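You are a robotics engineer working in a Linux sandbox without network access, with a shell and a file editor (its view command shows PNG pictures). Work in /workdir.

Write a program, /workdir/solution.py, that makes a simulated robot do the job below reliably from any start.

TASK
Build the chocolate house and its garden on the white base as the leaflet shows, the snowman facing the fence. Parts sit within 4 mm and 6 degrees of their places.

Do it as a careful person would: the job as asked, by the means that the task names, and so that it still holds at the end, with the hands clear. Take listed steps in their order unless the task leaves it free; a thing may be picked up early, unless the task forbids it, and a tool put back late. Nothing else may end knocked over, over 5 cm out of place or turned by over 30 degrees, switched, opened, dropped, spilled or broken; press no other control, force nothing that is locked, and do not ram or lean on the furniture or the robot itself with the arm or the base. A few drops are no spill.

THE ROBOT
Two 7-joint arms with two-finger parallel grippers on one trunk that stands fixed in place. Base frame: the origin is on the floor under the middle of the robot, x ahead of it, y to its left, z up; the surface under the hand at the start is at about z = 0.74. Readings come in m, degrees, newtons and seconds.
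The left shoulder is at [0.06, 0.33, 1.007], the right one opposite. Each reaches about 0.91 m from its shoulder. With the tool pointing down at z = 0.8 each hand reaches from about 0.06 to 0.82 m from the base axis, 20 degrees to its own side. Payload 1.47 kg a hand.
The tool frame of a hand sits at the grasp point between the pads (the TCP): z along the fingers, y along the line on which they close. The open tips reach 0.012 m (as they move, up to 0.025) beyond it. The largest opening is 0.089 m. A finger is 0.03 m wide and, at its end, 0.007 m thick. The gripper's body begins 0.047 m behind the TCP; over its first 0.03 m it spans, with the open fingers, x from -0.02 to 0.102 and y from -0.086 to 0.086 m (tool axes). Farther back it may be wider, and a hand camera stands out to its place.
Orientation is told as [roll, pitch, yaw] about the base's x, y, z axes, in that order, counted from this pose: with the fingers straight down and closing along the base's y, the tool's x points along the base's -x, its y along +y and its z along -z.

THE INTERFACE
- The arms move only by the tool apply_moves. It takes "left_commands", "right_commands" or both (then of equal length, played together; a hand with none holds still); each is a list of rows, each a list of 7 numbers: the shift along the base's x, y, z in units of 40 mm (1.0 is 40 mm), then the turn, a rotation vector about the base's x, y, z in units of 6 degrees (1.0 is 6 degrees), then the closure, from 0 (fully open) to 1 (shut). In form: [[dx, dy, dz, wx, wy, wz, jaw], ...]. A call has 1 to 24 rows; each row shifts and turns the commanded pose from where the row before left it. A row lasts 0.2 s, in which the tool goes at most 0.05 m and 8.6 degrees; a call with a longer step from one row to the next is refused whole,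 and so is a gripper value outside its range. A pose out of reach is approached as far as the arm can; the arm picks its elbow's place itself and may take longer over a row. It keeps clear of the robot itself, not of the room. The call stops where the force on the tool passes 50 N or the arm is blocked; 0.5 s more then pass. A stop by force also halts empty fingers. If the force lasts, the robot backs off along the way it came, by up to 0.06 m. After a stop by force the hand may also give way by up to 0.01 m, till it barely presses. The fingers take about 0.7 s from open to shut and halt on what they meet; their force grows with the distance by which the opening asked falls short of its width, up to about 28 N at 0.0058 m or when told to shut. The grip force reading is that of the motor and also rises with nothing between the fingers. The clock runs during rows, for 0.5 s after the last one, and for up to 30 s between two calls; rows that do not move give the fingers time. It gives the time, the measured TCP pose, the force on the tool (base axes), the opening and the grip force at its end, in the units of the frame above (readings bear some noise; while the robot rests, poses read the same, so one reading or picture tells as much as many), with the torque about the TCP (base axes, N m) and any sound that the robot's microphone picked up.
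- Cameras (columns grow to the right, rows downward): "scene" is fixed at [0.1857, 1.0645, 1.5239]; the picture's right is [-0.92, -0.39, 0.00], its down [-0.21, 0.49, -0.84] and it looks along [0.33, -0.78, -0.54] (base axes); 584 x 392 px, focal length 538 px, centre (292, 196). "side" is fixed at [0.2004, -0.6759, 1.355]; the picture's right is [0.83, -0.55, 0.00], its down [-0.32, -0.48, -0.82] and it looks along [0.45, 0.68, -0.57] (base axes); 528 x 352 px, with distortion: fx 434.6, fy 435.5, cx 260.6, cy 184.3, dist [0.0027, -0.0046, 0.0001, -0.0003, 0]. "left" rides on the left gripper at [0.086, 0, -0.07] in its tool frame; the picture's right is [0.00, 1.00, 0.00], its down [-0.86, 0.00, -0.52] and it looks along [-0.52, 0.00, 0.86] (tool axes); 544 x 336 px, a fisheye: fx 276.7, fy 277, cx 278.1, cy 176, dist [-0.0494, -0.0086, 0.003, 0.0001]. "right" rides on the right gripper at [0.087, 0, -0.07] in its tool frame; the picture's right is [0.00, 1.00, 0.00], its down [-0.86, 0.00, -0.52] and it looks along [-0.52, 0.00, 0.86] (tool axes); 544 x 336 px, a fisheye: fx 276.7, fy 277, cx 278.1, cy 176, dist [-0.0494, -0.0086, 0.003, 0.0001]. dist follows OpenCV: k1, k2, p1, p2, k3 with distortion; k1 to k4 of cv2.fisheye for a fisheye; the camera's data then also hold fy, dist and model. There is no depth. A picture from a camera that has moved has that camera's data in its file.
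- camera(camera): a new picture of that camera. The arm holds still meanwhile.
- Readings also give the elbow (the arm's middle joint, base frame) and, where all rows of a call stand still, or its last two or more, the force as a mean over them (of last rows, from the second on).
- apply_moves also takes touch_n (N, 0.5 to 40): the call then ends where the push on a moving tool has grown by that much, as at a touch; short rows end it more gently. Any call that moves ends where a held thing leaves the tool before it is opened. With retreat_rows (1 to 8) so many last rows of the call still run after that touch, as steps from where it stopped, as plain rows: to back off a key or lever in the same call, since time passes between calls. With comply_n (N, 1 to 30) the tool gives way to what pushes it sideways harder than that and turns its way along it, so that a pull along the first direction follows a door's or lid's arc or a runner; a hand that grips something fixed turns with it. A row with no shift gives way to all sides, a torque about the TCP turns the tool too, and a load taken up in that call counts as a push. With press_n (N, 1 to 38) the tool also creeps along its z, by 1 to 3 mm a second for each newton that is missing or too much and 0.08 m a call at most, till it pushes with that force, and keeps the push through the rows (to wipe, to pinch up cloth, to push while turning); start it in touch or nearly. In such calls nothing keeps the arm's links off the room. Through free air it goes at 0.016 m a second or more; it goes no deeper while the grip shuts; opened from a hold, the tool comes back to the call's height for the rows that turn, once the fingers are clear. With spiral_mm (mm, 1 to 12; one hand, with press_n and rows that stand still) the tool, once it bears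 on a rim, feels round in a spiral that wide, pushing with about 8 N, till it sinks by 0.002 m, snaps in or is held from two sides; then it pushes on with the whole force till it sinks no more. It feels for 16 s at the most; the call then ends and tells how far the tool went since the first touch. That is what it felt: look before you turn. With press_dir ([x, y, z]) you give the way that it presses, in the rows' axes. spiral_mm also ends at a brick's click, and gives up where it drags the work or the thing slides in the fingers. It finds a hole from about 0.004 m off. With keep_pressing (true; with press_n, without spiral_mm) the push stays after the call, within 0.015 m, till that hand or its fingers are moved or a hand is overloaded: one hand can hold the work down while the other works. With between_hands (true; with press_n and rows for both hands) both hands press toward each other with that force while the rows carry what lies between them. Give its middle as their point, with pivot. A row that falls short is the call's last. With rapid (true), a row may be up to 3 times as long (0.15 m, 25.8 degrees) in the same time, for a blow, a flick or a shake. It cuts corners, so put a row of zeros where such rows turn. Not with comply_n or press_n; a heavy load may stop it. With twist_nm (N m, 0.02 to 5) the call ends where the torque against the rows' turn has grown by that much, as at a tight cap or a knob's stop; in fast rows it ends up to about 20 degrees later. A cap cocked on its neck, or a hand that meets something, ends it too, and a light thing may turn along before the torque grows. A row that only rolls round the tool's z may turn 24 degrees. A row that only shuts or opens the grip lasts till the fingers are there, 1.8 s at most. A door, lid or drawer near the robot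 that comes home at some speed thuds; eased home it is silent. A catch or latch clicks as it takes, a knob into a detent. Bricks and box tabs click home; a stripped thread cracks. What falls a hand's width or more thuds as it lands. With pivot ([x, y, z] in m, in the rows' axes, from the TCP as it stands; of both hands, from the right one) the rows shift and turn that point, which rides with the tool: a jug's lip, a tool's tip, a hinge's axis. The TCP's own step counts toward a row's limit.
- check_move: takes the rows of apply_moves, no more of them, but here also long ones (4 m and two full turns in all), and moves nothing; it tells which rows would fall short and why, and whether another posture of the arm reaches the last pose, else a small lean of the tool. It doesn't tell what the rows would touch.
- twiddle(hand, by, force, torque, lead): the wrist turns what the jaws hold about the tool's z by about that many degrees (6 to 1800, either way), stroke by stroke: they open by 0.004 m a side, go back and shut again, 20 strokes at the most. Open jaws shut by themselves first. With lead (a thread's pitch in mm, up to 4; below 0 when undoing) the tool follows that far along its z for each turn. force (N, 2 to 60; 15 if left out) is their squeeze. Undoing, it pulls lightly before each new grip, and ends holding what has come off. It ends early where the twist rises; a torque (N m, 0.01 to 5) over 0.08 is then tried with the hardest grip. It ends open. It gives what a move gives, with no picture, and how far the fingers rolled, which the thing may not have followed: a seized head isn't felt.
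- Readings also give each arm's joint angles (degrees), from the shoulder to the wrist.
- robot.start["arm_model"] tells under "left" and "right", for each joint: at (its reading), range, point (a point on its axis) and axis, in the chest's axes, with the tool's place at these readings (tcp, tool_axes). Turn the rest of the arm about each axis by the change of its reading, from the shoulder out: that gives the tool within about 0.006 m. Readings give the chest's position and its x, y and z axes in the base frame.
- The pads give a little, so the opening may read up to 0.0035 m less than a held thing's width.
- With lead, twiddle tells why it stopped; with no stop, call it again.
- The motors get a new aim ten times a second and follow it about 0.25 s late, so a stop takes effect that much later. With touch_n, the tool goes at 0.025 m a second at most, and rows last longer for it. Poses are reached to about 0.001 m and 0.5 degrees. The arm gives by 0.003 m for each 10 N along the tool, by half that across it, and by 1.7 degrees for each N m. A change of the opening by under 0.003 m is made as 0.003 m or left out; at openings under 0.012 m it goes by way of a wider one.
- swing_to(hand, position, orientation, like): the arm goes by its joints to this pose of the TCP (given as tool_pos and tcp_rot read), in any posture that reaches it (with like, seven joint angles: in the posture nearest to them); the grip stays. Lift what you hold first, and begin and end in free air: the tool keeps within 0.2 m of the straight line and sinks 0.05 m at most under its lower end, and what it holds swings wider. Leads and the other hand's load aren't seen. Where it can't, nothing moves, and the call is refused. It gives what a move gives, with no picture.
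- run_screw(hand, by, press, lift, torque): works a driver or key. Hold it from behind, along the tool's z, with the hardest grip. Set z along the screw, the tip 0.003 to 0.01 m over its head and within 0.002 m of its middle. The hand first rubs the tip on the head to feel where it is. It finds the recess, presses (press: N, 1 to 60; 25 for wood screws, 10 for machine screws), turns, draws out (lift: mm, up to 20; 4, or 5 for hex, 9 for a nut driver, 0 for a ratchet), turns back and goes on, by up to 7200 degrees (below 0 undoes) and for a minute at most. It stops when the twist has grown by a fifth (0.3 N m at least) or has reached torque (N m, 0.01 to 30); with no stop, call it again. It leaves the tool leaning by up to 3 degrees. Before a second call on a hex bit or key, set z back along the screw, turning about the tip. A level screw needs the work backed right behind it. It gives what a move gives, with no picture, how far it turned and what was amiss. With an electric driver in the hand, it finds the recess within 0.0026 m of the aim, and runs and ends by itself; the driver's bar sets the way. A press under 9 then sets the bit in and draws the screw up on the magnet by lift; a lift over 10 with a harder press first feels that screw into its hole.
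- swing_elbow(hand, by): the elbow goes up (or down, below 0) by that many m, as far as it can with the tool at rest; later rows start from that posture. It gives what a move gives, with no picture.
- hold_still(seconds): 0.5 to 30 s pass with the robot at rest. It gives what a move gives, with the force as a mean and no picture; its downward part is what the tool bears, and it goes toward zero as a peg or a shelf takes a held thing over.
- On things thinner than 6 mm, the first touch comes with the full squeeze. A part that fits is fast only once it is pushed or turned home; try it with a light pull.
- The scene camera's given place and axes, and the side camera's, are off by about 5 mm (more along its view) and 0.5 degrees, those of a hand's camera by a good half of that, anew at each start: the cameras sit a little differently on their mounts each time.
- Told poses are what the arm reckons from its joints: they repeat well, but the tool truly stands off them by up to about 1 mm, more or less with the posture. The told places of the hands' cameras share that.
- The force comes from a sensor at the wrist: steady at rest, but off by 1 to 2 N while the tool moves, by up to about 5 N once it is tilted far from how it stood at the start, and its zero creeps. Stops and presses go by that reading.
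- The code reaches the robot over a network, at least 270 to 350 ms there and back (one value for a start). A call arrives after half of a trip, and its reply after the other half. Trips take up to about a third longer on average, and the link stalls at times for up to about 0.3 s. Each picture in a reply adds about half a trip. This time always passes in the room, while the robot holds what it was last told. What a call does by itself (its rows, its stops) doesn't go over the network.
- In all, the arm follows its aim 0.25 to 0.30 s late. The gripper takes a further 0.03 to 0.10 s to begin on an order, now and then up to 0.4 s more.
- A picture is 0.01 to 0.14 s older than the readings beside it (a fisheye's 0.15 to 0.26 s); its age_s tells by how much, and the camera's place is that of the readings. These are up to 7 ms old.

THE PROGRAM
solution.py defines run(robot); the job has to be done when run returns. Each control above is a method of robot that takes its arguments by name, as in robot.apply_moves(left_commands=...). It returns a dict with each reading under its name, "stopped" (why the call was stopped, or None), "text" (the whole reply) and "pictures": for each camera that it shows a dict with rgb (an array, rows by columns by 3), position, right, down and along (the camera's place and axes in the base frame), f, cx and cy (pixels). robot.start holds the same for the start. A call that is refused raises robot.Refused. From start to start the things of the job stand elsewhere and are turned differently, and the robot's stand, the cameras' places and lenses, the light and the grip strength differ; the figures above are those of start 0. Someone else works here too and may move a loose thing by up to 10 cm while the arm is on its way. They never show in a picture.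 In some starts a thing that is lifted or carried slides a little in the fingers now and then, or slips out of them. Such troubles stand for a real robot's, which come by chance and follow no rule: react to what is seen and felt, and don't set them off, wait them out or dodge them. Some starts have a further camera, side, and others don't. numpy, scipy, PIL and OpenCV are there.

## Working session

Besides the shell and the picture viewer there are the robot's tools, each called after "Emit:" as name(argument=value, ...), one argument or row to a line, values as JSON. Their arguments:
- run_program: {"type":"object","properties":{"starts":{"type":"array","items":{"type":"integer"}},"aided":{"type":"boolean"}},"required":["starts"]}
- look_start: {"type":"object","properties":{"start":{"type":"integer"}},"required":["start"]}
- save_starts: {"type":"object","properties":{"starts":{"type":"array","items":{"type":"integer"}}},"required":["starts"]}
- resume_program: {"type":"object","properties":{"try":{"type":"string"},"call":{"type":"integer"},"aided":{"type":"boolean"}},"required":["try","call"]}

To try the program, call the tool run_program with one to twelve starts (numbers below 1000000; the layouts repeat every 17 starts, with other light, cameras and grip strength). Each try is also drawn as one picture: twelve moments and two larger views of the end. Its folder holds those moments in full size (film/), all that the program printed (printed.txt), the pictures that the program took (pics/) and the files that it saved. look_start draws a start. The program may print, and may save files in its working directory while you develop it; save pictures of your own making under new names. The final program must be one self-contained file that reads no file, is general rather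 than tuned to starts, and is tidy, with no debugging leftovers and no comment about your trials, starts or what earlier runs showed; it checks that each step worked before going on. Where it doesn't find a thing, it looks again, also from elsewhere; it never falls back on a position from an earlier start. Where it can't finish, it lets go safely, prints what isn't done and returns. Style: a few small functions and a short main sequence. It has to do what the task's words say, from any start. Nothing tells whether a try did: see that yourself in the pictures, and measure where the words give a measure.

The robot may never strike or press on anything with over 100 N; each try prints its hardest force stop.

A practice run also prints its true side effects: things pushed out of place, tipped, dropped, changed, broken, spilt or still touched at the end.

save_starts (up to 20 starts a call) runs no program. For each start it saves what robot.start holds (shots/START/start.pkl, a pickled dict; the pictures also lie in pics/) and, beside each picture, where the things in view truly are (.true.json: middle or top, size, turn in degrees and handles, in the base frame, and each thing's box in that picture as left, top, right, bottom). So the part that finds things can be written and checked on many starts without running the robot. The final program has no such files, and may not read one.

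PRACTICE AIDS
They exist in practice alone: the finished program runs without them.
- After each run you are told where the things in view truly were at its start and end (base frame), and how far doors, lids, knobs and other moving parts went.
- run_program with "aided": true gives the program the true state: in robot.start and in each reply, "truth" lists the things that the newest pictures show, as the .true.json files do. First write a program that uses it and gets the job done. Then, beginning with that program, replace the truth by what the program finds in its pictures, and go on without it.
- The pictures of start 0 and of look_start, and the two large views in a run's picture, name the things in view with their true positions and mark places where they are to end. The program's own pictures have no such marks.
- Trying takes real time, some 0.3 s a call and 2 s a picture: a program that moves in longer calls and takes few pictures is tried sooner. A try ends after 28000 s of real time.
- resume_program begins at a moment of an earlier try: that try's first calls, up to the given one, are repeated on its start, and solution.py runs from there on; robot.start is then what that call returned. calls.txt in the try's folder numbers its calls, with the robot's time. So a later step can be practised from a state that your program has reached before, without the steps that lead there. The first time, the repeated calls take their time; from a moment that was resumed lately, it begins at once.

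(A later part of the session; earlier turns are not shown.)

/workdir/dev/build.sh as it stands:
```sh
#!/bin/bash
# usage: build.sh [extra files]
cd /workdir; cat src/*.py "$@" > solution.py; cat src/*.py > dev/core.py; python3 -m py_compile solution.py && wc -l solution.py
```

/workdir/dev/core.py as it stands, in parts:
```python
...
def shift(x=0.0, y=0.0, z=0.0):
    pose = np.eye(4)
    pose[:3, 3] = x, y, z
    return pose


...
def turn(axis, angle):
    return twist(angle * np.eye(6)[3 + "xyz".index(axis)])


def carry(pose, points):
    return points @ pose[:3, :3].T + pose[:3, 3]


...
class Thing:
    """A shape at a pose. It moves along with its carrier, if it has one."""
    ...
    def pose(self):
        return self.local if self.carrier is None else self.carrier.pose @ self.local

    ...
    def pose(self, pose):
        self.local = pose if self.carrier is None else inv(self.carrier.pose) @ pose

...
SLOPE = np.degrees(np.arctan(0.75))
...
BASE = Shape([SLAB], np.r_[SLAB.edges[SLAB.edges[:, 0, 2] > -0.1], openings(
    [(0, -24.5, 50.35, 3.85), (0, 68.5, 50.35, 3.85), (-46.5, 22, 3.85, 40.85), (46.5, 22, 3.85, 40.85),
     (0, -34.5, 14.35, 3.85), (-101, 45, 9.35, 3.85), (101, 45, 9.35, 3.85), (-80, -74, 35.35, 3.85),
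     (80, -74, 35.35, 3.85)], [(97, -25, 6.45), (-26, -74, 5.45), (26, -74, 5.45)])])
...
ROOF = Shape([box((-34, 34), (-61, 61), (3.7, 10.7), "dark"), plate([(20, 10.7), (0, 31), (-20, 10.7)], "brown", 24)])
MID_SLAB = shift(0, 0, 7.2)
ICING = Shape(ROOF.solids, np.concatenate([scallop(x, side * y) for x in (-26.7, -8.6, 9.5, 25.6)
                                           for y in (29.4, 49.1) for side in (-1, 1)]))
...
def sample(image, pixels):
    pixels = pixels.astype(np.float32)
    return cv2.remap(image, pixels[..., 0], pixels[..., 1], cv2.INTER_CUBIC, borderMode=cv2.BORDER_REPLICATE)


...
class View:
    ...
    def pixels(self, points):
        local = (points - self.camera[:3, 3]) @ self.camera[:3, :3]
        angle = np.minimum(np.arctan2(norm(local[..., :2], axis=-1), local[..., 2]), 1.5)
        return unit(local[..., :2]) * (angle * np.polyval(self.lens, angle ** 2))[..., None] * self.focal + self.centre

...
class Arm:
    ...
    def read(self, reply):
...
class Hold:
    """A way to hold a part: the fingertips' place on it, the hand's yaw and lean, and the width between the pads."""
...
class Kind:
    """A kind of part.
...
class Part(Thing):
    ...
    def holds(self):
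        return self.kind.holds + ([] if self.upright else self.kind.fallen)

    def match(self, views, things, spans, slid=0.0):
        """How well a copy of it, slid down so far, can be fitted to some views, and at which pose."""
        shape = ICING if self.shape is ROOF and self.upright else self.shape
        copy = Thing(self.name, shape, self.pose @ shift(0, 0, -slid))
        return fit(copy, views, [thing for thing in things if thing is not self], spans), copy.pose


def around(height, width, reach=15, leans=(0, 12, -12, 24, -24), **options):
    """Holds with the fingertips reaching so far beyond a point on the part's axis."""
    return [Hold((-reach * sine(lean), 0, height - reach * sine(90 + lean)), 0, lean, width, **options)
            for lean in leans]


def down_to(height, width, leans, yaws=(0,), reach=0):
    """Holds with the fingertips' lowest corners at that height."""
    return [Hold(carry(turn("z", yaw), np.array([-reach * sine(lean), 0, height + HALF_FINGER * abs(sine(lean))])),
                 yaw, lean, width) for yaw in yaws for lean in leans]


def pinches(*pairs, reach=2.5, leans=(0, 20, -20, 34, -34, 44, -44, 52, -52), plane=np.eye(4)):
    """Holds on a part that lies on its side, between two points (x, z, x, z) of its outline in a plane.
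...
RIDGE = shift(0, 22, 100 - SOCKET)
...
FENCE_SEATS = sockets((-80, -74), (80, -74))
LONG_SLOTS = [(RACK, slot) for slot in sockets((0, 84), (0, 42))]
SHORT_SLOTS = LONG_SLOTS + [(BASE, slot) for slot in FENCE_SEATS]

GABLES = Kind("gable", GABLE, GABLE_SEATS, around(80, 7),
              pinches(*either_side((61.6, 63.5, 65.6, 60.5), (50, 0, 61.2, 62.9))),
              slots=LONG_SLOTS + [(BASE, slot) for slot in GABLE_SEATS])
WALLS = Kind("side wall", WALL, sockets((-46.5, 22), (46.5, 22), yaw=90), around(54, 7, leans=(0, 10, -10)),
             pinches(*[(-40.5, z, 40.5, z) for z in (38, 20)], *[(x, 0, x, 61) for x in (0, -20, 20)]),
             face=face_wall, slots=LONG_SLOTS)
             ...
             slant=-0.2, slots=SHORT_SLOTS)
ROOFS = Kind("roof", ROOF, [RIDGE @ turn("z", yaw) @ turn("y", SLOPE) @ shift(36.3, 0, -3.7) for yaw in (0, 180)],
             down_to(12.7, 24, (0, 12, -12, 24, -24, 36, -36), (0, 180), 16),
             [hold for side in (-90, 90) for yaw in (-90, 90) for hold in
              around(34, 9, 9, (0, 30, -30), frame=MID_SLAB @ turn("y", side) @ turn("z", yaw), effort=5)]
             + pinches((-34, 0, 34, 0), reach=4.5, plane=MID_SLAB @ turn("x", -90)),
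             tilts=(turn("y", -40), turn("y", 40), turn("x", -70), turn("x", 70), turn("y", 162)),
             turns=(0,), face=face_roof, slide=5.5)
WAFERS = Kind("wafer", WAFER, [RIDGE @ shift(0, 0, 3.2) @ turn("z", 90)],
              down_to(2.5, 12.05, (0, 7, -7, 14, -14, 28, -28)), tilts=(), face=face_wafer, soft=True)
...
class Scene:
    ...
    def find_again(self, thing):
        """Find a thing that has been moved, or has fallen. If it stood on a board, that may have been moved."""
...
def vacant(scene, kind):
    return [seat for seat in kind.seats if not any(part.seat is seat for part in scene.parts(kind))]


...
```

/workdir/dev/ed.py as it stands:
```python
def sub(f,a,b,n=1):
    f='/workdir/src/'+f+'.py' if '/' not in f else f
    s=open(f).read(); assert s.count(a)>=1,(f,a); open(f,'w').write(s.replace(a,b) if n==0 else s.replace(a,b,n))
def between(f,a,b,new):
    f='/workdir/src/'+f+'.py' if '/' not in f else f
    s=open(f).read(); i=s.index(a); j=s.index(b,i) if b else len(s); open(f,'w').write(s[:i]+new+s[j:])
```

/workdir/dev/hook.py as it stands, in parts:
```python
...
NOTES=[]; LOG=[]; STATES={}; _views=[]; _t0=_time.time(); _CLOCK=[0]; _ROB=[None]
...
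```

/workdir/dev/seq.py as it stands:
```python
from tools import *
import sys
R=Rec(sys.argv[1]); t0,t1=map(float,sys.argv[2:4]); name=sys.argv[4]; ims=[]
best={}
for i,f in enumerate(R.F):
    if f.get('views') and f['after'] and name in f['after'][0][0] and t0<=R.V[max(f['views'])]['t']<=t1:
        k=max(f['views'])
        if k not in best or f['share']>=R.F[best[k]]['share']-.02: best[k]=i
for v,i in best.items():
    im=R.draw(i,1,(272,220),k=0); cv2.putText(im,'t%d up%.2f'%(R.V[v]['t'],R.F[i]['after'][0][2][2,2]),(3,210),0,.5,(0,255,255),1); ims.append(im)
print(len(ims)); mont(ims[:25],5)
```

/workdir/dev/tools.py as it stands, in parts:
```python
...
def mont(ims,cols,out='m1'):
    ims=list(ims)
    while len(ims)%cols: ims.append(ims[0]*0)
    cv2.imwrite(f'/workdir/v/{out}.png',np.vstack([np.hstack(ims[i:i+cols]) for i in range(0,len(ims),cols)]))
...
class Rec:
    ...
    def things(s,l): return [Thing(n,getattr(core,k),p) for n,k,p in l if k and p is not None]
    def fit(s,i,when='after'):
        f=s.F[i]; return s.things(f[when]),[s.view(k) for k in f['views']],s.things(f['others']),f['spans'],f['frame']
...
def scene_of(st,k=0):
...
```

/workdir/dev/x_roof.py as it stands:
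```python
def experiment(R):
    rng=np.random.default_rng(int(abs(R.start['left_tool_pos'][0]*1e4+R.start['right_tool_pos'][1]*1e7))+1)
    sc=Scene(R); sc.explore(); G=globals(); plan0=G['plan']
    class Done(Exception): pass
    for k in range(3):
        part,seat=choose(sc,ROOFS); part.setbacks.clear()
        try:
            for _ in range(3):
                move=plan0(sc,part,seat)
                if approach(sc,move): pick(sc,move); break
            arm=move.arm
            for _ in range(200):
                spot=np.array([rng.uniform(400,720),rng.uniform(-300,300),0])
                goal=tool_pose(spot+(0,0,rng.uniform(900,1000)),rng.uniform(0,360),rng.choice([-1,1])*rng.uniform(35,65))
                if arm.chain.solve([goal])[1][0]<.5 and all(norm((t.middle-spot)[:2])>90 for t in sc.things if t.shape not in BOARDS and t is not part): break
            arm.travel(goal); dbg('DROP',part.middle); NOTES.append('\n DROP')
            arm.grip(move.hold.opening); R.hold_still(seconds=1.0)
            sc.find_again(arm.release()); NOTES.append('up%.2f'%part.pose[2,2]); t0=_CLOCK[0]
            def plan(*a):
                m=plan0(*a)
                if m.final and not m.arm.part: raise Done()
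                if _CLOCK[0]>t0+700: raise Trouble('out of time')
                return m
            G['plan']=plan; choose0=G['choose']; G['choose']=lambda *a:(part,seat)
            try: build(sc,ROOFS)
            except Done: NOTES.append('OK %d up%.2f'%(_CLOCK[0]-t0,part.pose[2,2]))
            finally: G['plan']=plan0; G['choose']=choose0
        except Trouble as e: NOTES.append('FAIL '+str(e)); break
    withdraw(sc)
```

View /workdir/v/m1.png

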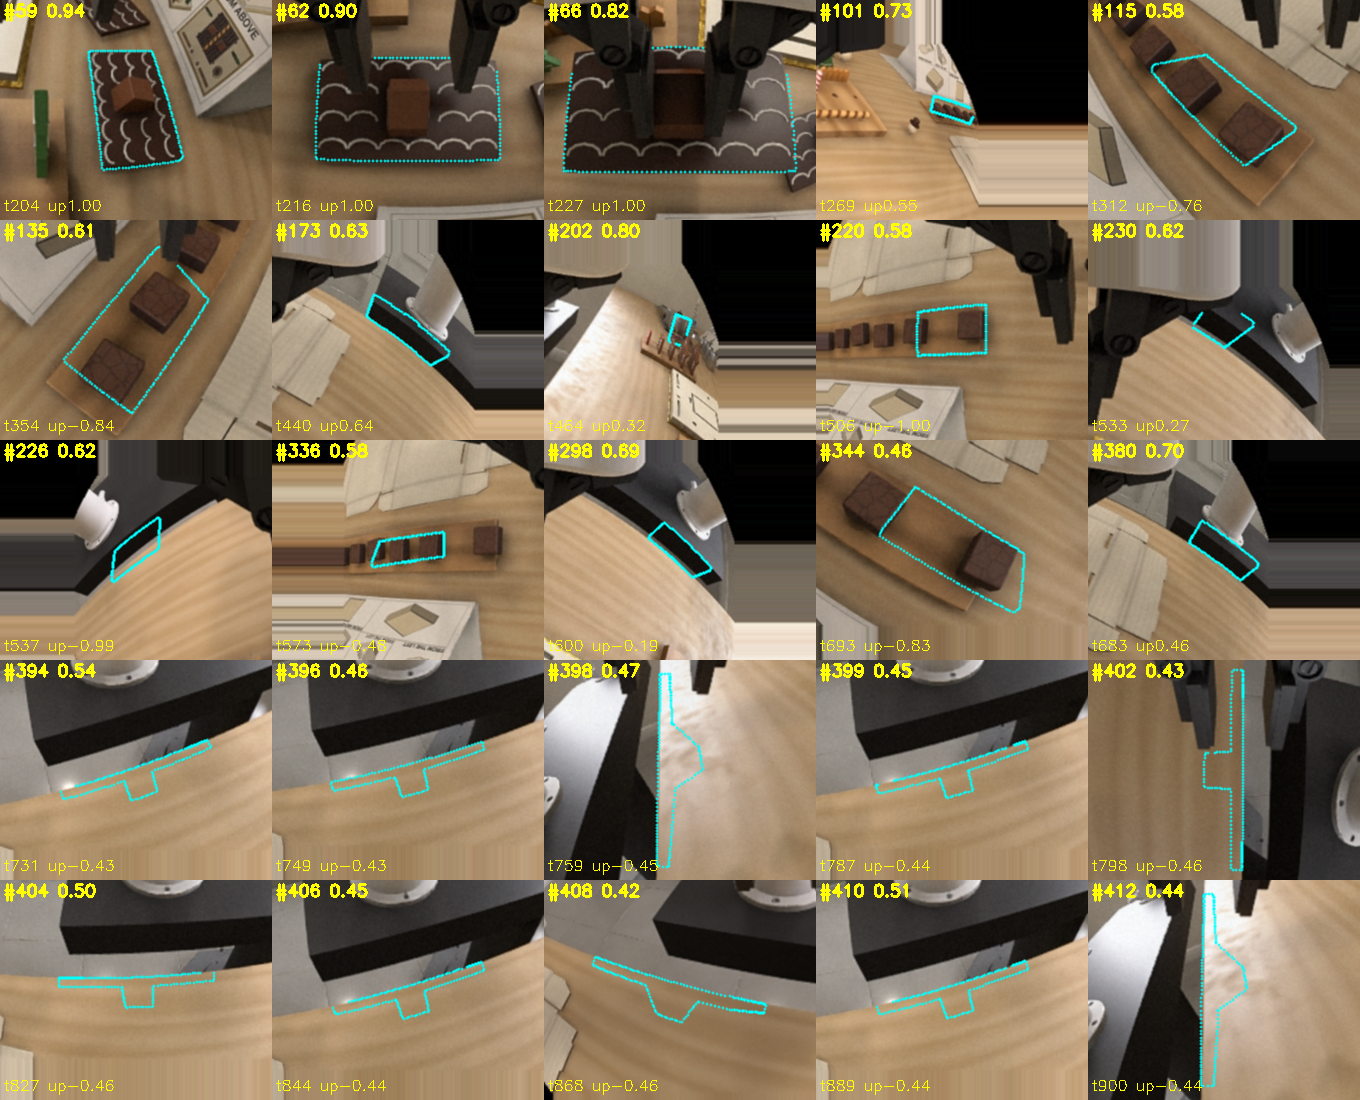

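```bash
cd /workdir; dev/lg 029_start7 380 1310 | grep -v "truth-held" | sed 's/ truth None//' | head -60; dev/py dev/seq.py 029_start7 420 1310 roof; cp v/m1.png v/m2.png;  dev/lg 029_start14 230 1100 | grep -v "truth-held" | sed 's/ truth None//' | head -70; dev/py dev/seq.py 029_start14 240 1100 roof
```

```text
406 approach True
413 grips True 23.7 mm 27.6 N
426 DROP [669.61 146.37 900.87]
427 call 175 apply_moves {} heard: thud
433 look round [669.63 146.28 901.32]
462 find roof views [40, 41, 42]
462 look round [743.8 172. 779.15]
505 found roof [753.71 172.81 766.91 1.32 161.63 -0.21] FALLEN 27.3s
505 BUILD roof after call 206
505 plan NONE
505 DRAG roof
505 way [-43.3 -25. 0.] 0.6861363380000114
553 call 211 apply_moves {'touch_n': 4} row 24 (left hand): TOUCH
560 TROUBLE in drag the roof is not where it was
560 look round [715.29 147.73 752.2]
590 find roof views [46, 47, 48]
590 look round [760.24 172.77 752.05]
631 look round [574.14 -575.03 800.28]
738 found roof [756.41 171.97 766.78 -178. -3.54 -24.33] FALLEN 57.5s
738 plan NONE
738 DRAG roof
738 way [-50. 0. 0.] 0.5164002280000091
786 call 287 apply_moves {'touch_n': 4} row 22 (left hand): TOUCH
794 TROUBLE in drag the roof is not where it was
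794 look round [710.57 172.14 751.85]
823 find roof views [65, 66, 67]
823 look round [761.74 172.59 752.43]
988 look round [530.23 -617.52 764.96]
1028 found roof [757.43 172.19 768.31 -1.65 169.45 0.15] FALLEN 74.3s
1028 plan NONE
1028 DRAG roof
1028 way [-43.3 -25. 0.] 0.5052799519999667
1090 TROUBLE in drag the roof is not where it was
1090 look round [716.97 147.25 753.07]
1121 find roof views [94, 95, 96]
1121 look round [761.33 171.87 752.3]
1164 found roof [757.44 171.93 767.4 -177.91 -1.79 -26.19] FALLEN 21.8s
1164 plan NONE
1164 DRAG roof
1164 way [-43.3 -25. 0.] 0.28905938099995865
1203 call 421 apply_moves {'touch_n': 4} row 23 (left hand): TOUCH
1211 TROUBLE in drag the roof is not where it was
1211 look round [718.6 147.02 752.56]
1238 find roof views [100, 101, 102]
1238 look round [761.82 170.57 751.68]
1282 found roof [757.49 170.71 766.69 -177.96 -1.56 -26.] FALLEN 22.2s
1282 plan NONE
1282 TROUBLE in build out of time
23
232 DROP [518. 75.63 977.84]
233 call 100 apply_moves {} heard: thud
238 look round [518. 75.64 977.78]
264 find roof views [26, 27, 28]
264 look round [504.09 198.91 753.91]
313 found roof [505.12 200.24 770.14 78.67 -155.27 4.53] FALLEN 31.3s
313 BUILD roof after call 131
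313 plan NONE
313 DRAG roof
313 way [-43.3 -25. 0.] 0.4722192440000015
365 call 136 apply_moves {'touch_n': 4} row 21 (left hand): TOUCH
372 TROUBLE in drag the roof is not where it was
372 look round [460.77 173.81 754.74]
405 find roof views [32, 33, 34]
405 found roof [492.75 198.69 769.96 89.69 -148.24 6.08] FALLEN 15.3s
405 plan NONE
405 DRAG roof
405 way [-43.3 -25. 0.] 0.46209014400000115
457 call 158 apply_moves {'touch_n': 4} row 20 (left hand): TOUCH
464 TROUBLE in drag the roof is not where it was
464 look round [448.48 171.84 754.61]
497 find roof views [35, 36, 37]
497 found roof [480.68 199.95 769.78 91.09 -147.62 6.02] FALLEN 13.9s
497 plan NONE
497 DRAG roof
497 way [-25. -43.3 0.] 0.5526199949999864
548 call 180 apply_moves {'touch_n': 4} row 19 (left hand): TOUCH
555 TROUBLE in drag the roof is not where it was
555 look round [454.77 154.83 754.42]
588 find roof views [38, 39, 40]
588 look round [478.54 196.76 755.58]
626 found roof [479.23 198.76 770.08 97.83 -143.71 6.25] FALLEN 18.4s
626 plan NONE
626 DRAG roof
626 way [-25. -43.3 0.] 0.5509773070000108
675 call 217 apply_moves {'touch_n': 4} row 20 (left hand): TOUCH
682 TROUBLE in drag the roof is not where it was
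682 look round [453.51 153.62 754.71]
715 find roof views [44, 45, 46]
715 look round [476.04 197.45 754.79]
755 found roof [476.85 199.04 770.04 103.24 -141.08 5.69] FALLEN 18.9s
755 plan NONE
755 DRAG roof
755 way [-25. -43.3 0.] 0.6039195449999966
802 call 254 apply_moves {'touch_n': 4} row 19 (left hand): TOUCH
809 TROUBLE in drag the roof is not where it was
809 look round [451.34 154.11 754.64]
842 find roof views [50, 51, 52]
842 found roof [449.88 166.02 769.32 96.33 -136.9 24.61] FALLEN 9.5s
842 plan roof left cost 9.91 hold 31 rest lying 12.4s
888 approach True
896 grips True 67.9 mm 24.8 N
900 call 287 apply_moves {} heard: thud | row 5 (left hand): the held thing left the tool; 
904 TROUBLE in line the roof is not where it was
904 look round [450.6 160.17 867.96]
928 find roof views [56, 57, 58]
928 found roof [456.24 145.43 769.1 84.64 -149.59 27.03] FALLEN 7.9s
928 plan roof left cost 9.60 hold 33 rest lying 9.9s
971 approach True
978 grips True 67.9 mm 24.7 N
982 plan roof left cost 8.69 hold 33 rest lying held 10.1s
1010 aimed [-0.11 -0.28 32.08 0.17 -0.07 -0.23]
1016 call 327 apply_moves {'touch_n': 7} row 24 (left hand): TOUCH
1016 lowered True [0.36 -0.33 2.63 -0.47 -0.01 -0.35] [0.9 -1.4 3.6]
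1016 set [0.36 -0.33 2.63 -0.47 -0.01 -0.35]
1019 TROUBLE in place the roof is not where it was
1019 look round [341.25 -175.99 801.07]
1052 find roof views [66, 67, 68]
1052 found roof [349.21 -160.02 740.25 0. -0. 136.33] upright 6.0s
1052 plan roof right cost 0.69 hold 4 final 0.2s
23
```

View /workdir/v/m2.png

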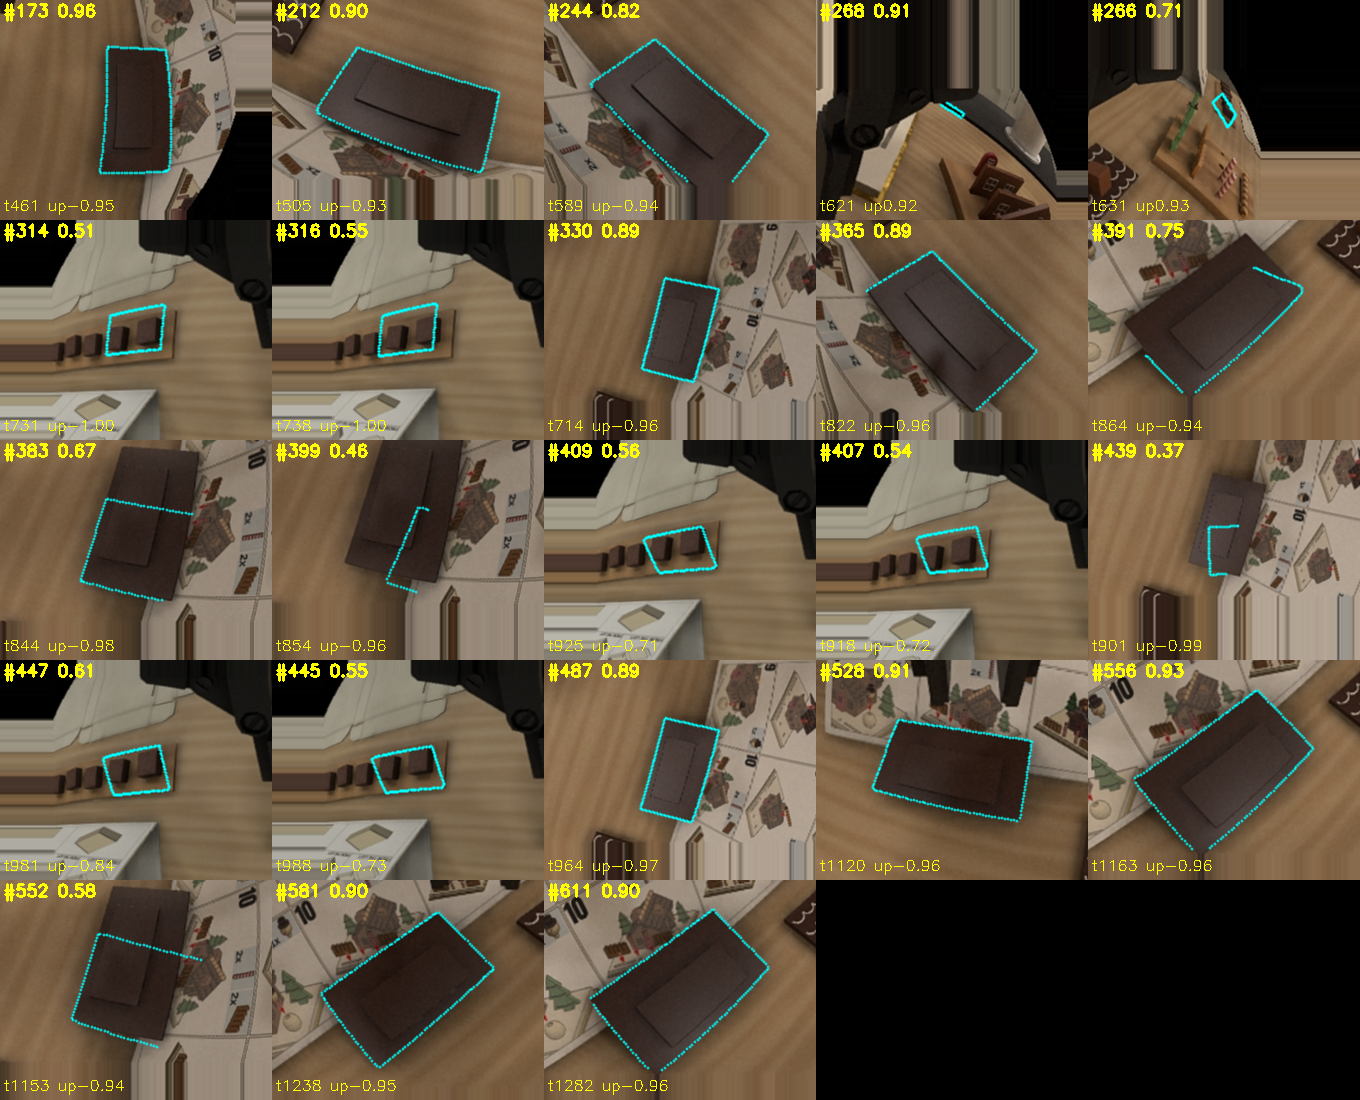

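View /workdir/v/m1.png

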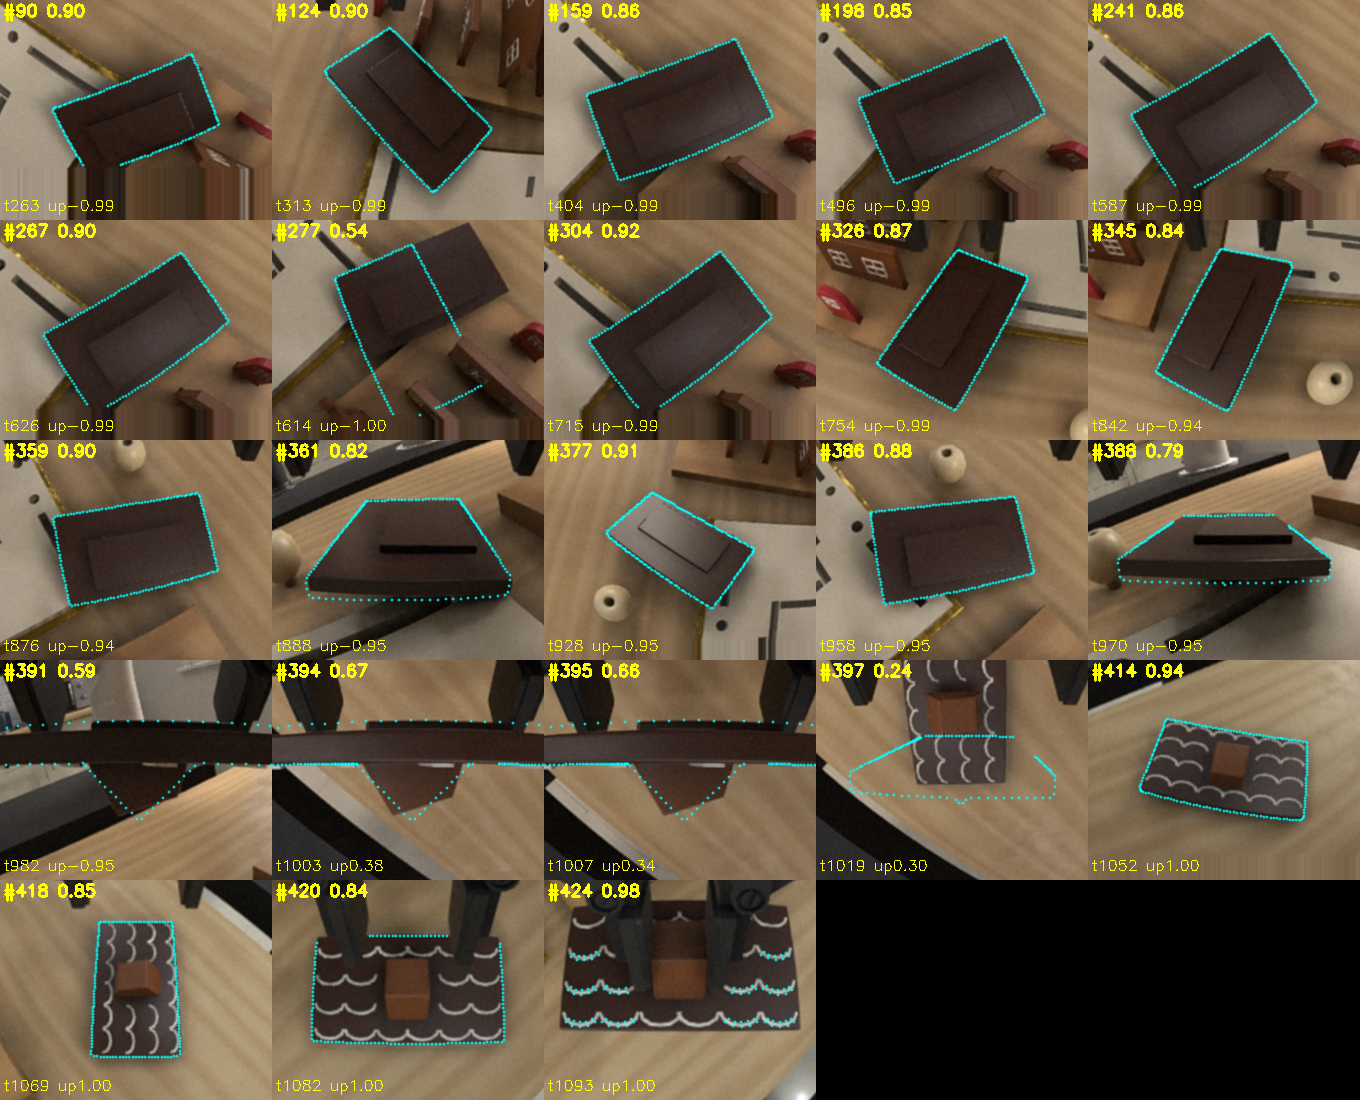

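```bash
cd /workdir; cat > dev/t_a.py <<'E'
from tools import *
ims=[]
for run,i in (('029_start7',212),('029_start7',581),('029_start14',377),('029_start14',124),('025_start48',386)):
    R=Rec(run); t,vs,o,_,_=R.fit(i); P=t[0].pose
    if P[2,0]<0: P=P@turn('z',180)
    g=np.mgrid[-40:40:.25,-65:65:.25]; pts=carry(P,np.dstack([g[0],g[1],0*g[0]]))
    row=[]
    for v in vs[:3]:
        im=sample(v.rgb,v.pixels(pts)).mean(2); m=np.median(im[80:240,100:420]); im=((im/m-.6)*300).clip(0,255).astype(np.uint8); im=cv2.cvtColor(im,8)
        for x in (-20,-10,0,10,20): im[int((x+40)*4),::6]=(0,255,255)
        for y in (-42,42): im[::6,int((y+65)*4)]=(0,255,255)
        cv2.putText(im,str(carry(inv(P),v.camera[:3,3]).round()),(3,14),0,.5,(0,0,255),1); row.append(im)
    ims+=row
mont(ims[:12],3)
E
dev/py dev/t_a.py
```

```text
(no output)
```

View /workdir/v/m1.png

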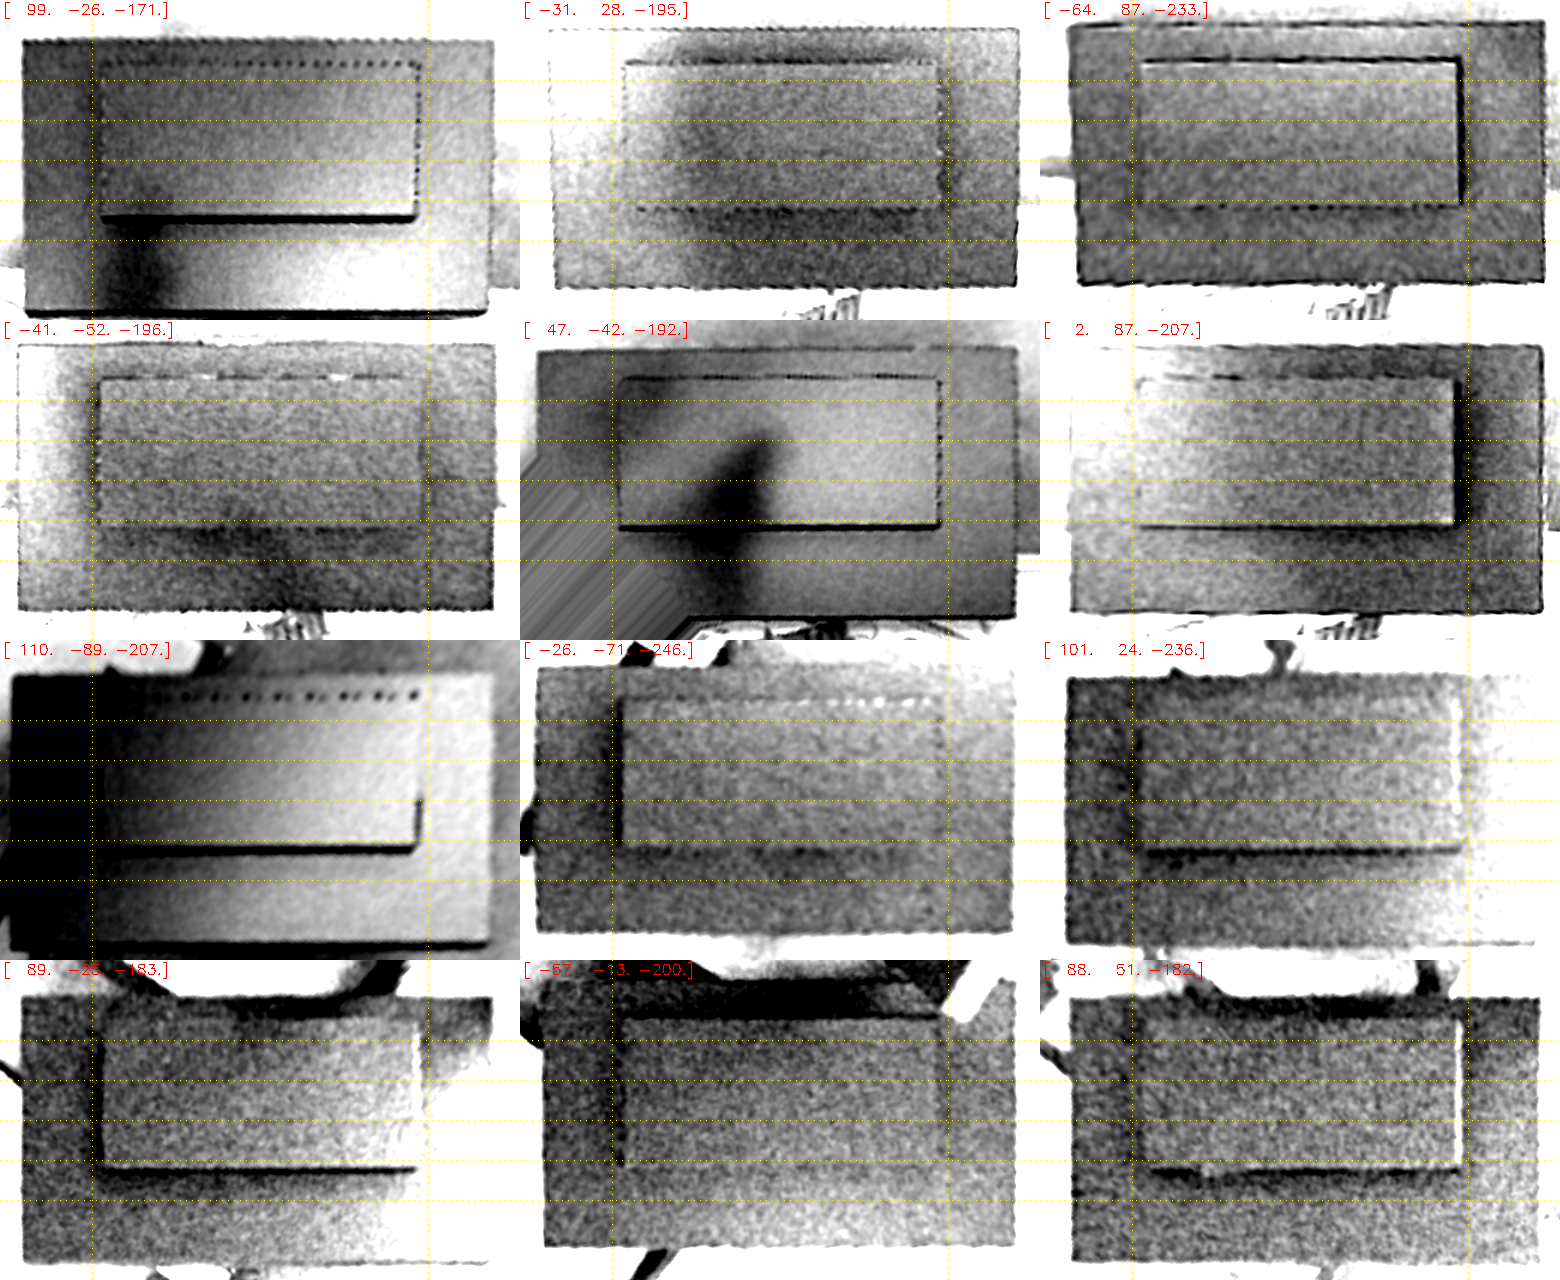

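```bash
cd /workdir; cat > dev/e1.py <<'E'
from ed import *
between('e_parts','ROOFS = Kind(','WAFERS = Kind(','''ROOFS = Kind("roof", ROOF, [RIDGE @ turn("z", yaw) @ turn("y", SLOPE) @ shift(36.3, 0, -3.7) for yaw in (0, 180)],
             down_to(12.7, 24, (0, 12, -12, 24, -24, 36, -36), (0, 180), 16),
             BY_EDGE + BY_RIB + pinches((-34, 0, 34, 0), reach=4.5, plane=MID_SLAB @ turn("x", -90)),
             tilts=(turn("y", -40), turn("y", 40), turn("x", -70), turn("x", 70), turn("y", 162)),
             turns=(0,), face=face_roof, slide=5.5)
''')
sub('e_parts','''SHORT_SLOTS = LONG_SLOTS + [(BASE, slot) for slot in FENCE_SEATS]
''','''SHORT_SLOTS = LONG_SLOTS + [(BASE, slot) for slot in FENCE_SEATS]

# A roof that lies face down is taken by a long edge, by the ends of the rib under it, or across its width.
BY_EDGE = [hold for side in (-90, 90) for yaw in (-90, 90) for hold in
           around(34, 9, 9, (0, 30, -30), frame=MID_SLAB @ turn("y", side) @ turn("z", yaw), effort=5)]
BY_RIB = [Hold((0, 0, -3.6), yaw, 0, 79.5, turn("x", 180), 1.5) for yaw in (0, 180)]
''')
sub('e_parts','''        """How well a copy of it, slid down so far, can be fitted to some views, and at which pose."""
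        shape = ICING if self.shape is ROOF and self.upright else self.shape
        copy = Thing(self.name, shape, self.pose @ shift(0, 0, -slid))
        return fit(copy, views, [thing for thing in things if thing is not self], spans), copy.pose
''','''        """How well a copy of it, slid down so far, can be fitted to some views, and at which pose.

        A roof that lies face down is a plain dark oblong, like much else, so its fit counts for less."""
        shape = ICING if self.shape is ROOF and self.upright else self.shape
        copy = Thing(self.name, shape, self.pose @ shift(0, 0, -slid))
        share = fit(copy, views, [thing for thing in things if thing is not self], spans)
        return share - 0.2 * (shape is ROOF and self.pose[2, 2] < 0), copy.pose
''')
E
dev/py dev/e1.py; sed -i 's/rng.uniform(35,65)/rng.uniform(55,68)/; s/for k in range(3):/for k in range(4):/; s/rng.uniform(400,720)/rng.uniform(470,720)/; s/rng.uniform(900,1000)/rng.uniform(880,950)/' dev/x_roof.py
python3 - <<'E'
f='/workdir/dev/x_roof.py'; s=open(f).read()
s=s.replace("except Trouble as e: NOTES.append('FAIL '+str(e)); break","except Lost as e: sc.find_again(e.thing)\n        except Trouble as e: NOTES.append('FAIL '+str(e)); break").replace("    for k in range(4):\n","    for k in range(4):\n        if _CLOCK[0]>1000: break\n")
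open(f,'w').write(s)
E
dev/build.sh dev/hook.py dev/x_roof.py; cat > dev/t_a.py <<'E'
from tools import *
print(len(ROOFS.fallen))
for run,i in (('029_start7',212),('029_start14',124),('025_start48',150),('025_start43',338)):
    R=Rec(run)
    j=max(k for k,f in enumerate(R.F) if 'find' in f and k<=i and f['state']['things'][f['find']][0]=='roof'); sc=scene_of(R.F[j]['state']); part=sc.things[R.F[j]['find']]
    if run=='025_start48': i=max((k for k in range(150,205) if R.F[k]['after'] and R.F[k]['after'][0][2][2,2]<0),key=lambda k:R.F[k]['share'])
    part.state=None,R.F[i]['after'][0][2],False
    t0=time.time(); m=plan(sc,part,vacant(sc,ROOFS)[0])
    print(run,part.pose[2,:3],'plan',m.cost,m.arm and (m.arm.side,part.holds.index(m.hold),m.final,m.seat[2,:3]),'%.0fs'%(time.time()-t0))
E
dev/py dev/t_a.py
```

```text
1966 solution.py
32
029_start7 [-0.36 -0.01 -0.93] plan 16.785417528973817 ('left', 27, False, array([-0.31,  0.  , -0.95])) 10s
029_start14 [ 0.12  0.   -0.99] plan 15.97078495720396 ('left', 26, False, array([-0.31,  0.  , -0.95])) 10s
025_start48 [ 0.12 -0.   -0.99] plan 15.956033353824278 ('right', 26, False, array([-0.31,  0.  , -0.95])) 12s
025_start43 [-0.3  -0.   -0.95] plan 9.355061186723217 ('right', 33, False, array([ 0.  , -0.94,  0.34])) 11s
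```

```bash
cd /workdir; ls; ls dev; ls runs | tail -20; wc -l src/*.py; cat dev/x_roof.py; cat dev/build.sh
```

```text
__pycache__
dev
pics
runs
shots
solution.py
src
start0
v
ba.py
ba2.py
build.sh
cam.py
core.py
drop.py
e1.py
e2.py
e3.py
e4.py
e5.py
e6.py
e7.py
ed.py
hook.py
kin.py
lay.py
lg
lib0.py
limit.py
n_search.py
n_show.py
n_waf.py
py
seq.py
show.py
src_013
src_018
src_019
src_020
src_021
src_022
src_024
src_025
t_a.py
t_b.py
t_base.py
t_body.py
t_body2.py
t_c.py
t_col.py
t_dims.py
t_f0.py
t_face.py
t_fall.py
t_fall2.py
t_fall3.py
t_find.py
t_h.py
t_hand.py
t_ice.py
t_ice2.py
t_ice3.py
t_init.py
t_l.py
t_l2.py
t_l3.py
t_l4.py
t_lie.py
t_lie2.py
t_m.py
t_marks.py
t_mem.py
t_nose.py
t_nose2.py
t_p3.py
t_pin.py
t_plan.py
t_r.py
t_rack.py
t_roof.py
t_search.py
t_slide.py
t_syn.py
t_top.py
t_top2.py
t_tray.py
t_waf.py
t_z.py
tools.py
v1.py
v2.py
v3.py
v4.py
v5.py
x1.py
x2.py
x3.py
x4.py
x5.py
x6.py
x_garden.py
x_head.py
x_quick.py
x_roof.py
025_start38
025_start39
025_start40
025_start41
025_start42
025_start43
025_start44
025_start45
025_start46
025_start47
025_start48
026_start47
027_start47
028_start47
029_start0
029_start14
029_start2
029_start5
029_start7
029_start9
  262 src/a_geometry.py
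   74 src/b_kit.py
  438 src/c_vision.py
  236 src/d_arm.py
  143 src/e_parts.py
  212 src/f_scene.py
  186 src/g_plan.py
  280 src/h_job.py
 1831 total


def experiment(R):
    rng=np.random.default_rng(int(abs(R.start['left_tool_pos'][0]*1e4+R.start['right_tool_pos'][1]*1e7))+1)
    sc=Scene(R); sc.explore(); G=globals(); plan0=G['plan']
    class Done(Exception): pass
    for k in range(4):
        if _CLOCK[0]>1000: break
        part,seat=choose(sc,ROOFS); part.setbacks.clear()
        try:
            for _ in range(3):
                move=plan0(sc,part,seat)
                if approach(sc,move): pick(sc,move); break
            arm=move.arm
            for _ in range(200):
                spot=np.array([rng.uniform(470,720),rng.uniform(-300,300),0])
                goal=tool_pose(spot+(0,0,rng.uniform(880,950)),rng.uniform(0,360),rng.choice([-1,1])*rng.uniform(55,68))
                if arm.chain.solve([goal])[1][0]<.5 and all(norm((t.middle-spot)[:2])>90 for t in sc.things if t.shape not in BOARDS and t is not part): break
            arm.travel(goal); dbg('DROP',part.middle); NOTES.append('\n DROP')
            arm.grip(move.hold.opening); R.hold_still(seconds=1.0)
            sc.find_again(arm.release()); NOTES.append('up%.2f'%part.pose[2,2]); t0=_CLOCK[0]
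            def plan(*a):
                m=plan0(*a)
                if m.final and not m.arm.part: raise Done()
                if _CLOCK[0]>t0+700: raise Trouble('out of time')
                return m
            G['plan']=plan; choose0=G['choose']; G['choose']=lambda *a:(part,seat)
            try: build(sc,ROOFS)
            except Done: NOTES.append('OK %d up%.2f'%(_CLOCK[0]-t0,part.pose[2,2]))
            finally: G['plan']=plan0; G['choose']=choose0
        except Lost as e: sc.find_again(e.thing)
        except Trouble as e: NOTES.append('FAIL '+str(e)); break
    withdraw(sc)
#!/bin/bash
# usage: build.sh [extra files]
cd /workdir; cat src/*.py "$@" > solution.py; cat src/*.py > dev/core.py; python3 -m py_compile solution.py && wc -l solution.py
```

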